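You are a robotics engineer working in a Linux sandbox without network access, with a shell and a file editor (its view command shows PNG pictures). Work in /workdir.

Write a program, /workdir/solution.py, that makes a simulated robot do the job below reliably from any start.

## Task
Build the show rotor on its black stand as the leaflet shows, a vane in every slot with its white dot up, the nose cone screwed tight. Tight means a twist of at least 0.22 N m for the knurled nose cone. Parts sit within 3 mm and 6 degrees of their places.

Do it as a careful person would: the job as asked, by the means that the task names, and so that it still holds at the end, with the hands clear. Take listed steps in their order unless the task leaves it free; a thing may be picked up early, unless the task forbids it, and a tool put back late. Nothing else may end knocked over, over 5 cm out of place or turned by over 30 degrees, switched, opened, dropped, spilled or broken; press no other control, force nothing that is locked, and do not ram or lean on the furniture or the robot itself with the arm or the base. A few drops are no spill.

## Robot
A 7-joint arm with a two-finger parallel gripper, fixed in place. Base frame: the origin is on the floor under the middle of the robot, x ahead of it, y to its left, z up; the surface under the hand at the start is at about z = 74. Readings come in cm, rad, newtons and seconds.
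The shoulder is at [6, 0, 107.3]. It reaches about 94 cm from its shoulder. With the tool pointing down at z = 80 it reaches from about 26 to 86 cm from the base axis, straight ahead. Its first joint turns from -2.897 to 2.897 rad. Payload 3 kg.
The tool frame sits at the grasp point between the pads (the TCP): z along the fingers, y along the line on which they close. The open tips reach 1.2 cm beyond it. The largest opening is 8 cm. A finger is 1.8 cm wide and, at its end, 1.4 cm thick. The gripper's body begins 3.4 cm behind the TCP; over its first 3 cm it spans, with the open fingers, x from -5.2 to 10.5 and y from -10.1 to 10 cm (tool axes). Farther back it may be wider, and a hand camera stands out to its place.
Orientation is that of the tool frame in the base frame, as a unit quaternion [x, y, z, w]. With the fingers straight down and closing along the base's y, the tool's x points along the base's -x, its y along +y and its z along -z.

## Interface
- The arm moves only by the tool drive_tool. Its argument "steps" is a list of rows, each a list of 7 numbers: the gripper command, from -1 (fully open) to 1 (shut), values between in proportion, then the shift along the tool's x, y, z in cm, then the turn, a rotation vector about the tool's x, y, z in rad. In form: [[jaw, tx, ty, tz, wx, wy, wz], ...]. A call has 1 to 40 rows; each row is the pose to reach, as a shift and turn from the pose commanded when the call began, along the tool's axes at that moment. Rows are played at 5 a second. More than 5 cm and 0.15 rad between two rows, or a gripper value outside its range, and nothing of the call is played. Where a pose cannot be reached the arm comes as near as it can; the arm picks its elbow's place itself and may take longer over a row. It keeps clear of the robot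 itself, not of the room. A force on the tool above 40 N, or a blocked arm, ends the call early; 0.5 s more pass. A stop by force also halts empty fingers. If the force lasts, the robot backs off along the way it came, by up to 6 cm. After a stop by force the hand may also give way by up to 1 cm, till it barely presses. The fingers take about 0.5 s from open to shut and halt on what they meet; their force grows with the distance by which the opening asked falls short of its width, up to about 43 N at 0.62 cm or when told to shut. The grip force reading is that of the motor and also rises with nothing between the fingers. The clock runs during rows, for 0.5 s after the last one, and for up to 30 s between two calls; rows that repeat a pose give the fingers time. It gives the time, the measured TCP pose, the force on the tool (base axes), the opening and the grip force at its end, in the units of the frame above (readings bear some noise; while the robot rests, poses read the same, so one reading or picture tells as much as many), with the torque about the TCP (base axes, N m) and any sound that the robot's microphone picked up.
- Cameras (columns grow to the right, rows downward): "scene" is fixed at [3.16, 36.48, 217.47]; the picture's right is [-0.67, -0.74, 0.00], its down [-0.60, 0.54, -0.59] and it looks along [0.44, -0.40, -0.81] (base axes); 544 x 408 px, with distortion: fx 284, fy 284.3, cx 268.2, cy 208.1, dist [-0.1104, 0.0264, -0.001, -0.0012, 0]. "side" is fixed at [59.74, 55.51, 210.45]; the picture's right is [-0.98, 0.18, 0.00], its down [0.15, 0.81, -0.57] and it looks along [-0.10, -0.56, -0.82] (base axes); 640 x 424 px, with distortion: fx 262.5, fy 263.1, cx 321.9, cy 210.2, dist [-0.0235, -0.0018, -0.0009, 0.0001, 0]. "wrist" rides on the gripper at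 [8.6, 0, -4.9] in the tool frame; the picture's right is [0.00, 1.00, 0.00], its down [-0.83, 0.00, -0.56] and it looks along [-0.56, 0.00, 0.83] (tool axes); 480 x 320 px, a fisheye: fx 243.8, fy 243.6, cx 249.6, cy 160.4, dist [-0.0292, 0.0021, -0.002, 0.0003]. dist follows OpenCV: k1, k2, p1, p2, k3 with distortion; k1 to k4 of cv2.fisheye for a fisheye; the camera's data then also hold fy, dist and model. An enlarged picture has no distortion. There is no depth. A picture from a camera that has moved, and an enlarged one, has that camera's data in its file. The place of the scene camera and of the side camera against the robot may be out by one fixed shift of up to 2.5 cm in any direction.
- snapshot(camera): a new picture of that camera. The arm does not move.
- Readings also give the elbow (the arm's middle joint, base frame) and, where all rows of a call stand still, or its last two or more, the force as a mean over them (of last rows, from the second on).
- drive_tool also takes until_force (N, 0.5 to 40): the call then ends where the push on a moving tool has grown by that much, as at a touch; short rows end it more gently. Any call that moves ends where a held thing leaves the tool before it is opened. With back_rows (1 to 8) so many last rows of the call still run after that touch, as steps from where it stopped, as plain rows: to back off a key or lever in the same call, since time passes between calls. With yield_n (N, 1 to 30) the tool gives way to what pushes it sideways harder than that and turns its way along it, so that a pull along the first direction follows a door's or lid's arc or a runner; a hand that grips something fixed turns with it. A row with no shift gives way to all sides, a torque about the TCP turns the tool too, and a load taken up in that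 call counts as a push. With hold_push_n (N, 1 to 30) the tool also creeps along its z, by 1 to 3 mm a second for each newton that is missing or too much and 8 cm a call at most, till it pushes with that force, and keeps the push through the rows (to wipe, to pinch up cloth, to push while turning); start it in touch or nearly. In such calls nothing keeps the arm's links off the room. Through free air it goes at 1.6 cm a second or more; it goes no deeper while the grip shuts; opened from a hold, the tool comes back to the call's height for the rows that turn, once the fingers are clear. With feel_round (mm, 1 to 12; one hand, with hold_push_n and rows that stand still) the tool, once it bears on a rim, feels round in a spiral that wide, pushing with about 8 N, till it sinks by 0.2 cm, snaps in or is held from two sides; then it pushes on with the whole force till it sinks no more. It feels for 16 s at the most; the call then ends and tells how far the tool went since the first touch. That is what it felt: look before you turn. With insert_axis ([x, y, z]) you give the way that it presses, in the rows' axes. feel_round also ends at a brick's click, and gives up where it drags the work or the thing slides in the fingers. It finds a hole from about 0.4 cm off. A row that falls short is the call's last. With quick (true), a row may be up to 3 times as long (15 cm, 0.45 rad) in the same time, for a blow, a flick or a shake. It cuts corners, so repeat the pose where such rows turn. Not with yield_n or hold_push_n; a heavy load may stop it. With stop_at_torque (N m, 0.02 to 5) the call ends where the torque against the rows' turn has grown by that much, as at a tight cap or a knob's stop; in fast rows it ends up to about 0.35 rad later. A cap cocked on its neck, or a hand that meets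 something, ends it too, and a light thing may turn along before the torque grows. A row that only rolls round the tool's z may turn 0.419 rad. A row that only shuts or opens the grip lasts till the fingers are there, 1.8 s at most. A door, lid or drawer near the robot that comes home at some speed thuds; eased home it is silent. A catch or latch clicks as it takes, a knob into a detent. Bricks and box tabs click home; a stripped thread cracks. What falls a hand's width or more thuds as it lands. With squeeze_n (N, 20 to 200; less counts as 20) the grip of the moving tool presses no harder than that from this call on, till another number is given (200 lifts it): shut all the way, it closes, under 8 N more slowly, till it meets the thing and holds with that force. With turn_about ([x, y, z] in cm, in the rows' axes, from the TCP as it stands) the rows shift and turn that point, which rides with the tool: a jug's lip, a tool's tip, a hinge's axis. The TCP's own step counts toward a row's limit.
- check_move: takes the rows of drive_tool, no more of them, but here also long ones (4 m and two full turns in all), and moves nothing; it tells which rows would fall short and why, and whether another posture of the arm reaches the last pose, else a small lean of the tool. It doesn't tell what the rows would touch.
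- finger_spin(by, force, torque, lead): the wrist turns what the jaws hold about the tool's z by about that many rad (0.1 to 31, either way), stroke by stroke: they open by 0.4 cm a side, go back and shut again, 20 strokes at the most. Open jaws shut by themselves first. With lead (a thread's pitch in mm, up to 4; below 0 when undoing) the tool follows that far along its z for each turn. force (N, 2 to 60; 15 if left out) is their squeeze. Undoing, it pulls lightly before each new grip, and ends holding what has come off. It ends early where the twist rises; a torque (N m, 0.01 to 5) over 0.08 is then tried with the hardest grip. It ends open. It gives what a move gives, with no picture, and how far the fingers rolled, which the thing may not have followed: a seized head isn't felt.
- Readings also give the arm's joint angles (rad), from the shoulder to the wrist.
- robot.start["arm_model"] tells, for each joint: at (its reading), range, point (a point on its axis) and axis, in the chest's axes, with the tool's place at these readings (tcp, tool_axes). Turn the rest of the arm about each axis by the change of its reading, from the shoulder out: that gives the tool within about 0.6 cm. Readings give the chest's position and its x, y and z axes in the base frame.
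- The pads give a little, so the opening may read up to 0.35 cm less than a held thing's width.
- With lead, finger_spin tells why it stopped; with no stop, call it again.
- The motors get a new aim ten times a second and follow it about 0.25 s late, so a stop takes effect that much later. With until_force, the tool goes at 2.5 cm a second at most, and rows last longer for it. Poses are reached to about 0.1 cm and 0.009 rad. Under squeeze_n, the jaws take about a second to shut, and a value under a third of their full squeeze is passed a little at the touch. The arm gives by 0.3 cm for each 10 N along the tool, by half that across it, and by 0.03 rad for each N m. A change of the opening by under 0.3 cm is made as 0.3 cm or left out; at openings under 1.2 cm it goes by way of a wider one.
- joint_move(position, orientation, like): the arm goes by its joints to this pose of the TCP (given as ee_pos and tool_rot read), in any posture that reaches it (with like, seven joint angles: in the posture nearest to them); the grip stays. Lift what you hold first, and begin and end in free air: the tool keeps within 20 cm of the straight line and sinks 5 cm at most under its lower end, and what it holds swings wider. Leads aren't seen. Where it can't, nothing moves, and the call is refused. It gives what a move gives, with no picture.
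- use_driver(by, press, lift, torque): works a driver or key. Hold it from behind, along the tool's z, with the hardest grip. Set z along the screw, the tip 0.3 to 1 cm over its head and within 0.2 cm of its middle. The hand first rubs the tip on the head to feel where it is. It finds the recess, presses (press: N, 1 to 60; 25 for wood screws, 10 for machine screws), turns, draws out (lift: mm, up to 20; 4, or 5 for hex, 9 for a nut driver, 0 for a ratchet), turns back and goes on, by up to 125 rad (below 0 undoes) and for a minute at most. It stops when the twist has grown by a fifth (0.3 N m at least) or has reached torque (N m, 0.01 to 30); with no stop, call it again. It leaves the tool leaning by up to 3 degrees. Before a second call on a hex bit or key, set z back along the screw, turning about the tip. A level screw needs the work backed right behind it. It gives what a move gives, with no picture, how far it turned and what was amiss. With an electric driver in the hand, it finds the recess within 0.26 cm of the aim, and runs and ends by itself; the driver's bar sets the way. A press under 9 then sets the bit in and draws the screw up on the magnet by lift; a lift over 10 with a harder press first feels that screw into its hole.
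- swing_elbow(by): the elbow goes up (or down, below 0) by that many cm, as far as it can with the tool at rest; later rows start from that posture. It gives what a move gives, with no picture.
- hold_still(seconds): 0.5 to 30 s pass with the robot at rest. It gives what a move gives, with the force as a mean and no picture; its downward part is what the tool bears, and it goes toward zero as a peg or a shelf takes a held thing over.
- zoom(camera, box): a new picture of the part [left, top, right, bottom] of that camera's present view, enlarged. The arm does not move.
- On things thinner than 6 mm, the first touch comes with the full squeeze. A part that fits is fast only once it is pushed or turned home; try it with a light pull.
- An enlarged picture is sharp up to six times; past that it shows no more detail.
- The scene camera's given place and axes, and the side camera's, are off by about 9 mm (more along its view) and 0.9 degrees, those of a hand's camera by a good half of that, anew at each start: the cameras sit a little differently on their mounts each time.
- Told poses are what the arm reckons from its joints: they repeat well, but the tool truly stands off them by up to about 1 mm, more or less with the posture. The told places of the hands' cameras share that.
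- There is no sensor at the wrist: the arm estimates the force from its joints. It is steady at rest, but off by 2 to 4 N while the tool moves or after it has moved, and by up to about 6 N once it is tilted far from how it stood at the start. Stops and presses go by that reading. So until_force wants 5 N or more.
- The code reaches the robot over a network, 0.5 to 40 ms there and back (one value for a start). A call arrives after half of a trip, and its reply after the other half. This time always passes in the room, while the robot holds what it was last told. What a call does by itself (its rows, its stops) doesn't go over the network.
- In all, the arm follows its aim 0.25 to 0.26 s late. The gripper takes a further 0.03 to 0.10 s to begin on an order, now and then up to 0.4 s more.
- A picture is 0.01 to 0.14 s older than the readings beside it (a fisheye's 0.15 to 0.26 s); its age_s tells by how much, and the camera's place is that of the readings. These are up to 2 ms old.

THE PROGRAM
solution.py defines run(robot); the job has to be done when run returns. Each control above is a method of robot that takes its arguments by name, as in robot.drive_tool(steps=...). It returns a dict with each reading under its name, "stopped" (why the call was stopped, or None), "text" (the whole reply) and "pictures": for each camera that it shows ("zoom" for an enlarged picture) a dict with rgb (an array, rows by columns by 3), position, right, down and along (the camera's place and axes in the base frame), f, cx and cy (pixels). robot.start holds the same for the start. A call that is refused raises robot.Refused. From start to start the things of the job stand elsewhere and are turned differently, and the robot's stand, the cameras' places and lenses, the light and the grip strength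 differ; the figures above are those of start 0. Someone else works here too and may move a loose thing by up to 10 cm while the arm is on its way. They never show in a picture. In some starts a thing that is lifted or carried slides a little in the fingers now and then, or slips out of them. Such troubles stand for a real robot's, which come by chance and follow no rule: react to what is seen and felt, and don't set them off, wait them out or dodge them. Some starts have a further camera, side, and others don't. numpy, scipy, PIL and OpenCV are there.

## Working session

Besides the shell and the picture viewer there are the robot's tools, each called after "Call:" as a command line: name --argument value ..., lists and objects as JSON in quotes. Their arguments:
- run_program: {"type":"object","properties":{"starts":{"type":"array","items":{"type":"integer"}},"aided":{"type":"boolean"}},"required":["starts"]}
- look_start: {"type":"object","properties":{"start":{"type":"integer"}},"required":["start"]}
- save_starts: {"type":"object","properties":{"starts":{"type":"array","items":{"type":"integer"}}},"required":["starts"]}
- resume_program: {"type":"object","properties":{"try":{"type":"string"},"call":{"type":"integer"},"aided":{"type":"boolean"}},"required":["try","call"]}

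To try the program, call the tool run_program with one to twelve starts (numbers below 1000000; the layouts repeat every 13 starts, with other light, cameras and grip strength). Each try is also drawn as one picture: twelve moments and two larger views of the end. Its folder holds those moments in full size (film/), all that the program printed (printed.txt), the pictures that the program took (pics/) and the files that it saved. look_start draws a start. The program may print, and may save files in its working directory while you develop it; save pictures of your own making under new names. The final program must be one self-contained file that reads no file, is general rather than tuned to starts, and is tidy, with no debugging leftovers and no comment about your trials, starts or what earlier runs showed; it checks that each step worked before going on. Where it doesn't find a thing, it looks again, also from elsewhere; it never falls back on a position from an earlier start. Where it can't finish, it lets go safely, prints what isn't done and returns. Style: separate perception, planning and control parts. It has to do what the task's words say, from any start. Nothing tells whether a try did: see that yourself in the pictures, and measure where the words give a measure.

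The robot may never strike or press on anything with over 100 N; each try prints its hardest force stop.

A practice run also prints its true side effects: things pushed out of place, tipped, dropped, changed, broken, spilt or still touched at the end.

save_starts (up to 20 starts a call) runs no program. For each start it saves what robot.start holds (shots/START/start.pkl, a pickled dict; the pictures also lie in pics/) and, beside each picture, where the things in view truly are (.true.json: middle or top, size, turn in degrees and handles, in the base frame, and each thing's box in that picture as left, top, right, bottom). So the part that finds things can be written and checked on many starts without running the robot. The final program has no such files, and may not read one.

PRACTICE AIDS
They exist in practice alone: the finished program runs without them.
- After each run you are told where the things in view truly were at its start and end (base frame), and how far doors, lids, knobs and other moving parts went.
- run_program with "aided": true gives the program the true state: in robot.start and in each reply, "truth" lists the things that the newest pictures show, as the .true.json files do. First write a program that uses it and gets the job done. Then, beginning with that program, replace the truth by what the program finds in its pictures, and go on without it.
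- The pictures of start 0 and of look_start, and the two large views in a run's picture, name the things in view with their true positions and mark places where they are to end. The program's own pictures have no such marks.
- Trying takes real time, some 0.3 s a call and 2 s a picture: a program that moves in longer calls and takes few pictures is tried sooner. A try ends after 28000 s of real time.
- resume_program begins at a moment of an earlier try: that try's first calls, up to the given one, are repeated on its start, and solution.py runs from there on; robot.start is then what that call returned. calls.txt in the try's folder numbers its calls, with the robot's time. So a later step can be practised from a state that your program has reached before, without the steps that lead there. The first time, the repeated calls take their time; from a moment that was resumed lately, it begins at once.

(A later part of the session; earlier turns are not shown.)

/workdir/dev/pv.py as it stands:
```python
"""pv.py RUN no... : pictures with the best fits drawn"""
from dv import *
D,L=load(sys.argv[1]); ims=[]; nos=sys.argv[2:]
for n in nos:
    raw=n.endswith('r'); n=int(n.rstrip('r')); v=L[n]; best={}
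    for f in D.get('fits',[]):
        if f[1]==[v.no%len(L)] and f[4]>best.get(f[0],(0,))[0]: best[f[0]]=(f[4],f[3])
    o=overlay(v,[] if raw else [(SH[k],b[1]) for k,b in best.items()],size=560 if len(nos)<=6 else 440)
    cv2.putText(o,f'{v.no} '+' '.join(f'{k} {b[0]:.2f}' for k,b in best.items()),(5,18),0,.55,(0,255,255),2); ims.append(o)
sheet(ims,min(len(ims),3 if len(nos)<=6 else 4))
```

```bash
cd /workdir; cut -c1-170 runs/011*/dev.txt | awk 'NR<40 || /!!|MOUNTED|line |swing/' ; tail -22 runs/011*/dev.txt | cut -c1-170
```

```text
[34] cal 57.51 16.02 73.93 -0.0 0.0 90.4
[34] survey #11 v(76,51) v(62,22) v(59,31) v(54,24) v(55,51) v(65,10) v(58,-12) v(45,12) v(56,-4) v(35,23) p(46,1) d(53,43) c(87,-9) l(86,20) h(67,36) h(67,-4)
[62]  #12 inspect vane True 67.49 12.36 74.02 0.0 1.4 -145.6 sup 0.76
[68]  #13 grip 3.45 0.01 1.46 -8.7 3.1 178.8 w 0.42 sup 0.49 0.67 0.48 z 7.27
[68]  set down
[86]  #14 inspect vane True 56.85 25.76 74.08 -0.8 2.2 -153.0 sup 0.57 0.71 0.50 0.29 0.33 0.40 0.31
[92]  #15 inspect vane True 56.85 25.71 74.02 -0.0 1.7 -153.6 sup 0.72
[99]  #16 grip 3.67 -0.35 2.43 -13.0 -21.4 180.0 w 0.37 sup 0.33 0.38 0.52 z 7.15
[99]  set down
[116]  #17 inspect vane True 65.28 20.96 74.04 0.1 1.3 161.1 sup 0.73
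[123]  #18 grip 2.98 -0.10 2.17 -7.1 -0.4 178.7 w 0.4 sup 0.23 0.73 0.73 z 7.07
[123]  set down
[132]   line stopped in row 9: the force on the tool changed by as much as was asked; the commanded pose now lies on the row's line, as far along as the tool got off [0.0
[142]  #19 inspect disc True 52.76 42.82 73.94 0.0 0.1 79.4 sup 0.79 0.79 0.80 0.82 0.79 0.79
[149]  #20 grip -0.00 0.00 3.53 0.2 -0.0 145.6 w 3.76 sup 0.77 z 7.01
[154]  #21 grip -0.00 0.00 3.53 0.1 -0.1 145.6 w 3.76 sup 0.75 z 11.37
[154]   lined up: base 0.71 corr [-0.07  0.02 -0.35  0.    0.    0.01] q [ 0.3  0.3 -0.   2.3  0.   0.6 -0.7]
[159]  #22 grip -0.00 0.00 3.53 0.2 -0.1 145.5 w 3.76 sup 0.80 z 5.04
[162]  #23 MOUNTED 1 off [-0.01 -0.03 -0.   -0.    0.    0.  ] sup 0.81
[167]  #24 inspect vane True 47.15 9.90 74.08 0.9 1.9 132.9 sup 0.72
[173]  #25 grip 3.24 -0.06 1.74 -7.2 -21.1 -179.0 w 0.42 sup 0.81 z 7.18
[179]  #26 grip 3.26 -0.05 1.73 -7.1 -21.1 -178.9 w 0.42 sup 0.78 z 7.91
[179]   lined up: base 0.80 corr [ 0.01  0.07 -0.42 -0.   -0.    0.  ] q [ 0.5  0.5  0.   1.9 -0.3  1.  -0.9]
[182]  #27 grip 3.25 -0.06 1.74 -7.3 -21.0 -178.8 w 0.42 sup 0.73 z 5.29
[185]  #28 MOUNTED 2 off [ 0.06 -0.03 -0.19 -0.02 -0.01 -0.01] sup 0.53
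[191]  #29 inspect vane True 56.38 33.23 74.03 0.7 1.3 -35.9 sup 0.72
[197]  #30 grip 3.09 0.00 1.41 -6.5 1.6 -179.9 w 0.42 sup 0.60 0.62 0.65 z 7.21
[206]  #31 grip 3.08 -0.00 1.36 -6.3 0.8 179.8 w 0.42 sup 0.75 z 7.86
[206]   lined up: base 0.85 corr [ 0.04  0.04 -0.43 -0.01 -0.01 -0.01] q [ 0.4  0.4  0.   2.2 -0.   0.7 -1.8]
[209]  #32 grip 3.05 -0.00 1.39 -6.0 0.9 179.7 w 0.42 sup 0.53 0.46 z 5.35
[213]  #33 MOUNTED 3 off [-0.03 -0.04 -0.14 -0.09 -0.06  0.01] sup 0.78
[213]   grasp cost 1.6
[218]  #34 inspect vane True 47.54 28.97 74.06 -0.0 1.5 38.1 sup 0.71
[218]   grasp cost 1.6
[224]  #35 grip 3.61 -0.04 1.59 -9.6 -9.3 -179.7 w 0.44 sup 0.21 0.69 0.20 z 7.23
[230]  #36 grip 3.59 -0.08 1.64 -10.0 -8.8 179.6 w 0.44 sup 0.74 z 7.89
[230]   lined up: base 0.80 corr [ 0.01 -0.05 -0.38 -0.    0.01 -0.01] q [ 0.3  0.3  0.1  2.4 -0.6  0.5 -1.9]
[233]  #37 grip 3.61 -0.07 1.63 -10.0 -8.7 179.7 w 0.44 sup 0.72 z 5.36
[236]  #38 MOUNTED 4 off [-0.03 -0.03 -0.27 -0.04 -0.06  0.  ] sup 0.53
[260]   line stopped in row 8: the force on the tool changed by as much as was asked; the commanded pose now lies on the row's line, as far along as the tool got off [-0.
[263]  #44 MOUNTED 5 off [ 0.03 -0.01 -0.14  0.02 -0.11  0.  ] sup 0.78
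[290]  #50 MOUNTED 6 off [ 0.   -0.02 -0.14  0.08 -0.06 -0.  ] sup 0.78
[316]  #55 MOUNTED 7 off [ 0.08 -0.   -0.27  0.07  0.    0.01] sup 0.71
[335]   line stopped in row 8: the force on the tool changed by as much as was asked; the commanded pose now lies on the row's line, as far along as the tool got off [ 0.
[338]  #61 MOUNTED 8 off [ 0.03 -0.03 -0.13  0.08  0.05  0.  ] sup 0.79
[361]  #67 MOUNTED 9 off [ 0.06  0.03 -0.18  0.04  0.09  0.01] sup 0.80
[384]  #73 MOUNTED 10 off [ 0.02  0.03 -0.14 -0.02  0.1  -0.  ] sup 0.71
[429]  #80 MOUNTED 11 off [-0.02 -0.07 -0.23 -0.02  0.02  0.  ] sup 0.53
[455]  #85 MOUNTED 12 off [-0.01  0.07  0.16 -0.    0.   -0.02] sup 0.81
[500]   line stopped in row 4: the force on the tool changed by as much as was asked; the commanded pose now lies on the row's line, as far along as the tool got off [ 0.
[642]  #92 MOUNTED 13 off [ 0.04 -0.01  0.16 -0.01 -0.02  0.  ] sup 0.78
[424]  #78 grip 2.90 -0.03 1.61 -5.3 -8.7 179.9 w 0.42 sup 0.80 z 7.88
[424]   lined up: base 0.74 corr [-0.06  0.12 -0.36  0.01  0.    0.02] q [ 0.4  0.5 -0.   1.9 -0.   0.9 -0.6]
[426]  #79 grip 2.94 -0.03 1.58 -5.4 -8.5 179.8 w 0.42 sup 0.64 0.62 z 5.39
[429]  #80 MOUNTED 11 off [-0.02 -0.07 -0.23 -0.02  0.02  0.  ] sup 0.53
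[435]  #81 inspect plate True 46.16 1.45 74.03 -0.2 0.2 1.6 sup 0.81
[441]  #82 grip -0.06 -0.01 1.78 -0.1 0.0 -166.5 w 4.75 sup 0.82 z 7.16
[447]  #83 grip -0.05 -0.01 1.78 -0.1 0.0 -166.9 w 4.75 sup 0.80 z 11.35
[447]   lined up: base 0.71 corr [ 0.05  0.02 -0.42  0.   -0.    0.02] q [ 0.3  0.3  0.   2.3 -0.   0.6  0.1]
[451]  #84 grip -0.05 -0.01 1.77 -0.1 0.1 -166.8 w 4.75 sup 0.80 z 7.86
[455]  #85 MOUNTED 12 off [-0.01  0.07  0.16 -0.    0.   -0.02] sup 0.81
[455]   grasp cost 6.6
[462]  #86 inspect cone True 87.81 -8.73 73.90 -0.2 -0.2 2.5 sup 0.40
[462]   grasp cost 6.2
[469]  #87 grip -0.03 -0.03 1.57 0.0 -25.2 42.0 w 3.85 sup 0.80 z 7.06
[469]  set down
[486]  #88 inspect cone True 42.52 31.15 74.08 -0.2 -0.6 59.0 sup 0.81
[493]  #89 grip 0.01 0.00 1.50 0.1 0.2 165.1 w 3.87 sup 0.69 z 7.05
[498]  #90 grip 0.02 0.00 1.50 0.1 0.2 165.8 w 3.87 sup 0.74 z 11.29
[498]   lined up: base 0.62 corr [ 0.03  0.07 -0.36  0.    0.    0.02] q [ 0.3  0.3 -0.   2.3 -0.   0.6 -0.5]
[500]   line stopped in row 4: the force on the tool changed by as much as was asked; the commanded pose now lies on the row's line, as far along as the tool got off [ 0.
[500]  #91 grip 0.00 0.00 1.52 0.2 0.4 165.9 w 3.87 sup 0.74 z 10.59
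[642]  #92 MOUNTED 13 off [ 0.04 -0.01  0.16 -0.01 -0.02  0.  ] sup 0.78
```

View /workdir/runs/011_start0/film.png

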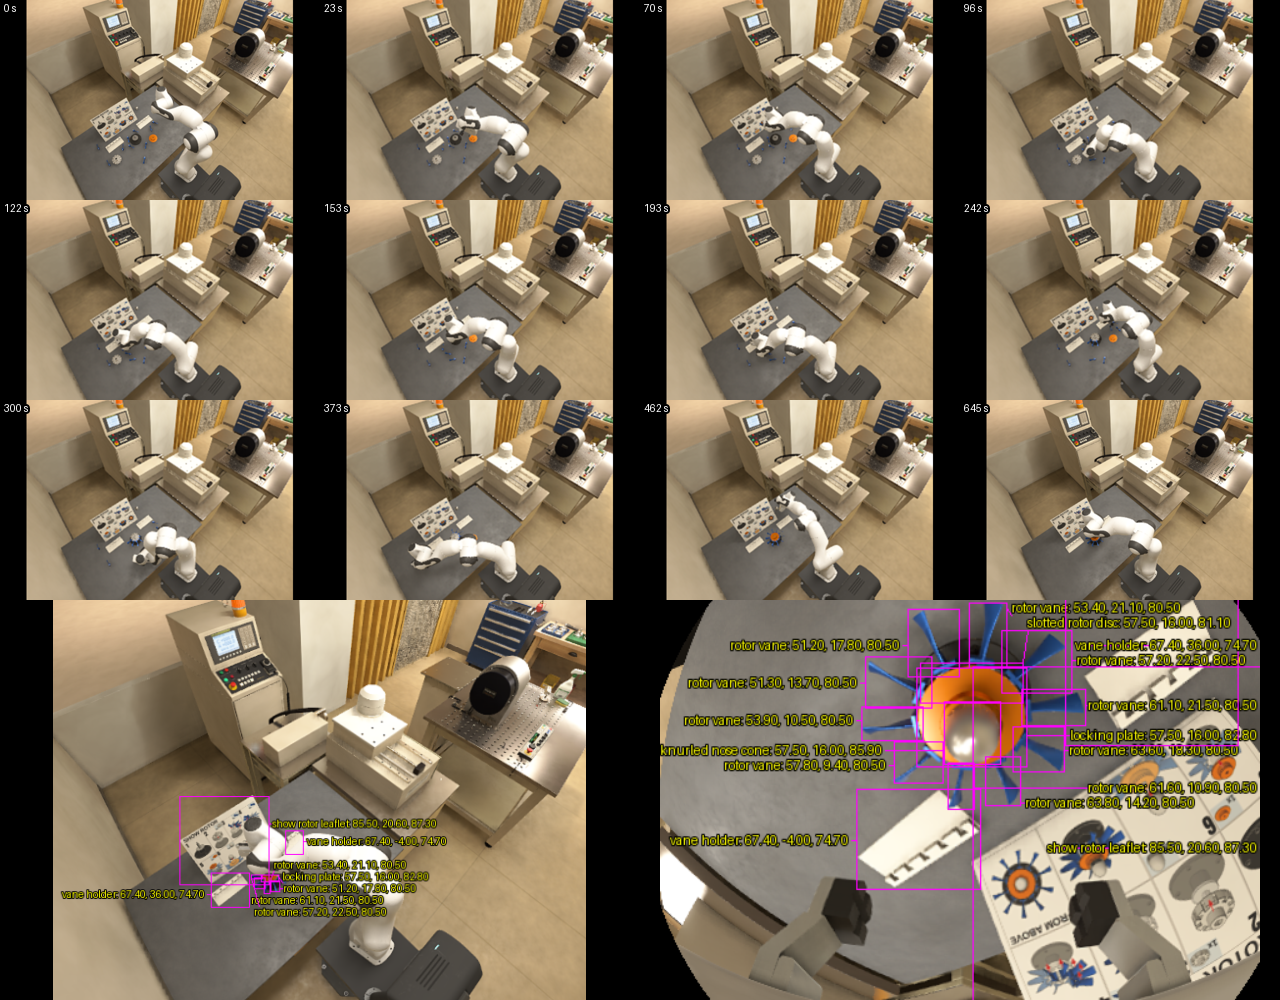

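```bash
cd /workdir && grep -n finger_spin -B2 -A3 runs/011*/calls.txt; cp solution.py dev/sol_011.py; cat > solution.py <<'EOF'
def run(robot):
    def p(r): print({k:v for k,v in r.items() if k not in('pictures','text','chest axes','chest position','elbow','tool_rot')}); print('TEXT',r['text'].split('chest axes')[1][52:])
    p(robot.finger_spin(by=31,force=25,torque=0.35,lead=1.25))
    p(robot.drive_tool(steps=[[1,0,0,0,0,0,0]]*4))
    for k in range(3):
        p(robot.drive_tool(steps=[[1,0,0,0,0,0,0.004*i] for i in range(1,6)]+[[1,0,0,0,0,0,0.02]]*3,stop_at_torque=0.3))
    p(robot.drive_tool(steps=[[0.4-1,0,0,0,0,0,0]]*4))
    p(robot.finger_spin(by=3,force=25,torque=0.35,lead=1.25))
EOF
```

```text
361-361 499.8 s drive_tool
362-362 499.8 s zoom
363:363 566.7 s finger_spin
364:364 639.4 s finger_spin
365-365 640.8 s drive_tool
366-366 642.3 s drive_tool
367-367 642.3 s zoom
```

Call:
resume_program --try "011_start0" --call 363

```text
start 0: the program ran to its end; ended at 660 s after 7 calls; force stops 0; side effects: none; picture: runs/012_start0/film.png
truly, at the start (base frame, cm): slotted rotor disc middle [52.8, 42.8, 76.1], turned 79.0 degrees; locking plate middle [46.1, 1.4, 75.0], turned 176.0 degrees; rotor vane middle [55.4, 51.0, 75.2], turned -1.0 degrees; rotor vane middle [76.4, 50.9, 75.2], turned -6.0 degrees; rotor vane middle [62.2, 22.0, 75.2], turned 161.0 degrees; rotor vane middle [59.0, 31.3, 75.2], turned -36.0 degrees; rotor vane middle [34.6, 23.0, 75.2], turned 130.0 degrees; rotor vane middle [54.0, 24.2, 75.2], turned -154.0 degrees; rotor vane middle [64.8, 10.5, 75.2], turned -146.0 degrees; rotor vane middle [58.3, -12.1, 75.2], turned -147.0 degrees; rotor vane middle [56.4, -4.0, 75.2], turned -26.0 degrees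; rotor vane middle [45.0, 12.2, 75.2], turned 133.0 degrees; knurled nose cone middle [87.6, -8.5, 76.1], turned 46.0 degrees; vane holder middle [67.4, -4.0, 74.7], turned -90.0 degrees
truly, at the end (base frame, cm): slotted rotor disc middle [57.5, 16.0, 81.1], turned 92.0 degrees; locking plate middle [57.5, 16.0, 82.8], turned 176.0 degrees; rotor vane middle [63.6, 18.3, 80.5], turned 20.0 degrees; rotor vane middle [61.1, 21.5, 80.5], turned 56.0 degrees; rotor vane middle [61.6, 10.9, 80.5], turned -52.0 degrees; rotor vane middle [53.4, 21.1, 80.5], turned 128.0 degrees; rotor vane middle [57.8, 9.4, 80.5], turned -88.0 degrees; rotor vane middle [51.2, 17.8, 80.5], turned 164.0 degrees; rotor vane middle [53.9, 10.5, 80.5], turned -124.0 degrees; rotor vane middle [63.8, 14.2, 80.5], turned -16.0 degrees; rotor vane middle [51.3, 13.7, 80.5], turned -160.0 degrees; rotor vane middle [57.2, 22.5, 80.5], turned 92.0 degrees; knurled nose cone middle [57.5, 16.0, 85.9], turned -41.0 degrees; vane holder middle [67.4, 36.0, 74.7], turned -90.0 degrees; vane holder middle [67.4, -4.0, 74.7], turned -90.0 degrees; show rotor leaflet middle [85.5, 20.6, 87.3], turned -91.0 degrees
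by the amount asked; the commanded pose is now the measured one', 't': 642.4, 'ee_pos': [57.48, 16.04, 85.66], 'force': [0.8, 1.8, 0.5], 'torque': [-0.15, 0.11, 0.17], 'width': 3.87, 'gripper_force': 43.4, 'joint angles': [0.709, 0.353, -0.394, 2.255, 0.251, 0.576, 0.878], "joints allow a turn about the tool's z of": [1.745, -5.411], 'stopped in row 4': 'the torque grew by the amount asked; the commanded pose is now the measured one'}
TEXT ]
stopped in row 4: the torque grew by the amount asked; the commanded pose is now the measured one
{'stopped': 'stopped in row 5: the torque grew by the amount asked; the commanded pose is now the measured one', 't': 644.2, 'ee_pos': [57.48, 16.04, 85.66], 'force': [1.0, 1.8, 0.3], 'torque': [-0.24, 0.1, 0.08], 'width': 3.87, 'gripper_force': 42.9, 'joint angles': [0.71, 0.353, -0.394, 2.255, 0.251, 0.576, 0.883], "joints allow a turn about the tool's z of": [1.745, -5.411], 'stopped in row 5': 'the torque grew by the amount asked; the commanded pose is now the measured one'}
TEXT ]
stopped in row 5: the torque grew by the amount asked; the commanded pose is now the measured one
{'stopped': 'stopped in row 5: the torque grew by the amount asked; the commanded pose is now the measured one', 't': 645.7, 'ee_pos': [57.48, 16.04, 85.66], 'force': [1.4, 2.1, 0.4], 'torque': [-0.08, 0.11, 0.19], 'width': 3.87, 'gripper_force': 42.9, 'joint angles': [0.71, 0.353, -0.394, 2.255, 0.251, 0.576, 0.888], "joints allow a turn about the tool's z of": [1.745, -5.411], 'stopped in row 5': 'the torque grew by the amount asked; the commanded pose is now the measured one'}
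TEXT ]
stopped in row 5: the torque grew by the amount asked; the commanded pose is now the measured one
{'stopped': None, 't': 647.3, 'ee_pos': [57.48, 16.04, 85.66], 'force': [0.8, 1.6, 0.1], 'mean force': [0.99, 1.77, 0.31], 'torque': [-0.13, 0.06, 0.08], 'width': 6.38, 'gripper_force': 0.0, 'joint angles': [0.71, 0.353, -0.394, 2.255, 0.251, 0.576, 0.888], "joints allow a turn about the tool's z of": [1.745, -5.411]}
TEXT ]
{'stopped': 'the twist at the wrist rose to the torque asked for', 't': 660.0, 'ee_pos': [57.45, 16.06, 85.65], 'force': [0.2, 1.3, -0.4], 'mean force': [0.18, 1.2, -0.61], 'torque': [-0.11, 0.06, -0.03], 'width': 5.92, 'gripper_force': 0.1, 'joint angles': [0.712, 0.353, -0.396, 2.257, 0.257, 0.576, 0.937], 'fingers rolled': 0.017, 'strokes': 2}
TEXT ]
fingers rolled: 0.017
strokes: 2
stopped: the twist at the wrist rose to the torque asked for
```

```bash
cd /workdir && head -c 1500 runs/012*/printed.txt | cut -c1-700
```

```text
{'stopped': 'the twist at the wrist rose to the torque asked for', 't': 639.4, 'ee_pos': [57.48, 16.04, 85.67], 'force': [0.7, 1.9, 0.1], 'mean force': [0.64, 2.0, 0.25], 'torque': [-0.27, 0.07, 0.06], 'width': 5.9, 'gripper_force': 0.0, 'joint angles': [0.709, 0.353, -0.393, 2.255, 0.251, 0.576, 0.873], 'fingers rolled': 14.87, 'strokes': 7}
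TEXT ]
fingers rolled: 14.87
strokes: 7
stopped: the twist at the wrist rose to the torque asked for
{'stopped': None, 't': 641.0, 'ee_pos': [57.48, 16.04, 85.66], 'force': [0.8, 2.0, 0.3], 'mean force': [0.73, 2.0, 0.4], 'torque': [-0.35, 0.04, 0.03], 'width': 3.87, 'gripper_force': 42.7, 'joint angles': [0.709, 0.353, -0.393, 2.255, 0.251, 0.576, 0.873], "joints allow a turn about the tool's z of": [1.745, -5.411]}
TEXT ]
{'stopped': 'stopped in row 4: the torque grew by the amount asked; the commanded pose is now the measured one', 't': 642.4, 'ee_pos': [57.48, 16.04, 85.66], 'force': [0.8, 1.8, 0.5], 'torque': [-0.15, 0.11, 0.17], 'width': 3.87, 'gripper_force': 43.4, 'joint angles': [0.709, 0.353, -0.394, 2.255, 0.251, 0.576, 0.878], "joints allow a turn about the tool's z of": [1.745, -5.411], 'stopped in row 4': 'the torque grew by the amount asked; the commanded pose is now the measured one'}
TEXT ]
stopped in row 4: the torque grew by the amount asked; the commanded pose is now the measured one
{'stopped': 'stopped in row 5: the torque grew by the amount asked; the commanded pose is now the measured one', 't': 644.2, 'ee_pos': [
```

```bash
cd /workdir && cat > solution.py <<'EOF'
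def run(robot):
    robot.finger_spin(by=31,force=25,torque=0.35,lead=1.25)
    robot.drive_tool(steps=[[1,0,0,0,0,0,0]]*4)
    for sign,n in ((1,16),(-1,36)):
        out=[]
        for k in range(n):
            r=robot.drive_tool(steps=[[1,0,0,0,0,0,sign*0.004]]*3); out.append('%.3f:%.2f'%(r['joint angles'][6],r['torque'][2]))
            if r['torque'][2]>0.7: break
        print(' '.join(out))
EOF
```

```text
(no output)
```

Call:
resume_program --try "011_start0" --call 363

```text
start 0: the program ran to its end; ended at 699 s after 54 calls; force stops 0; side effects: br nose is still touched; picture: runs/013_start0/film.png
truly, at the start (base frame, cm): slotted rotor disc middle [52.8, 42.8, 76.1], turned 79.0 degrees; locking plate middle [46.1, 1.4, 75.0], turned 176.0 degrees; rotor vane middle [55.4, 51.0, 75.2], turned -1.0 degrees; rotor vane middle [76.4, 50.9, 75.2], turned -6.0 degrees; rotor vane middle [62.2, 22.0, 75.2], turned 161.0 degrees; rotor vane middle [59.0, 31.3, 75.2], turned -36.0 degrees; rotor vane middle [34.6, 23.0, 75.2], turned 130.0 degrees; rotor vane middle [54.0, 24.2, 75.2], turned -154.0 degrees; rotor vane middle [64.8, 10.5, 75.2], turned -146.0 degrees; rotor vane middle [58.3, -12.1, 75.2], turned -147.0 degrees; rotor vane middle [56.4, -4.0, 75.2], turned -26.0 degrees; rotor vane middle [45.0, 12.2, 75.2], turned 133.0 degrees; knurled nose cone middle [87.6, -8.5, 76.1], turned 46.0 degrees; vane holder middle [67.4, -4.0, 74.7], turned -90.0 degrees
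truly, at the end (base frame, cm): slotted rotor disc middle [57.5, 16.0, 81.1], turned 92.0 degrees; locking plate middle [57.5, 16.0, 82.8], turned 176.0 degrees; rotor vane middle [63.6, 18.3, 80.5], turned 20.0 degrees; rotor vane middle [61.1, 21.5, 80.5], turned 56.0 degrees; rotor vane middle [53.4, 21.1, 80.5], turned 128.0 degrees; rotor vane middle [57.8, 9.4, 80.5], turned -88.0 degrees; rotor vane middle [51.2, 17.8, 80.5], turned 164.0 degrees; rotor vane middle [53.9, 10.5, 80.5], turned -124.0 degrees; rotor vane middle [63.8, 14.2, 80.5], turned -16.0 degrees; rotor vane middle [51.3, 13.7, 80.5], turned -160.0 degrees; rotor vane middle [57.2, 22.5, 80.5], turned 92.0 degrees; knurled nose cone middle [57.5, 16.0, 85.9], turned -39.0 degrees; vane holder middle [67.4, 36.0, 74.7], turned -90.0 degrees; vane holder middle [67.4, -4.0, 74.7], turned -90.0 degrees; show rotor leaflet middle [85.5, 20.6, 87.3], turned -91.0 degrees
0.873:0.21 0.874:0.18 0.876:0.26 0.883:0.24 0.885:0.36 0.887:0.32 0.894:0.49 0.895:0.35 0.895:0.42 0.904:0.30 0.906:0.46 0.913:0.56 0.915:0.50 0.915:0.41 0.922:0.58 0.923:0.32
0.925:0.42 0.925:0.26 0.925:0.09 0.920:-0.10 0.918:0.11 0.915:-0.04 0.913:-0.13 0.908:0.02 0.904:-0.05 0.902:-0.11 0.899:-0.08 0.897:-0.17 0.888:-0.20 0.885:0.01 0.883:-0.05 0.881:-0.11 0.878:-0.18 0.869:-0.33 0.867:-0.14 0.866:-0.35 0.859:-0.36 0.857:-0.33 0.855:-0.27 0.848:-0.32 0.846:-0.24 0.845:-0.12 0.836:-0.19 0.834:-0.16 0.833:-0.13 0.826:-0.31 0.824:-0.19 0.822:0.00 0.813:-0.20 0.812:-0.30 0.810:-0.05 0.808:-0.10
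```

```bash
cd /workdir && python3 dev/pv.py 011 86 28 38 32 16 90
```

```text
(no output)
```

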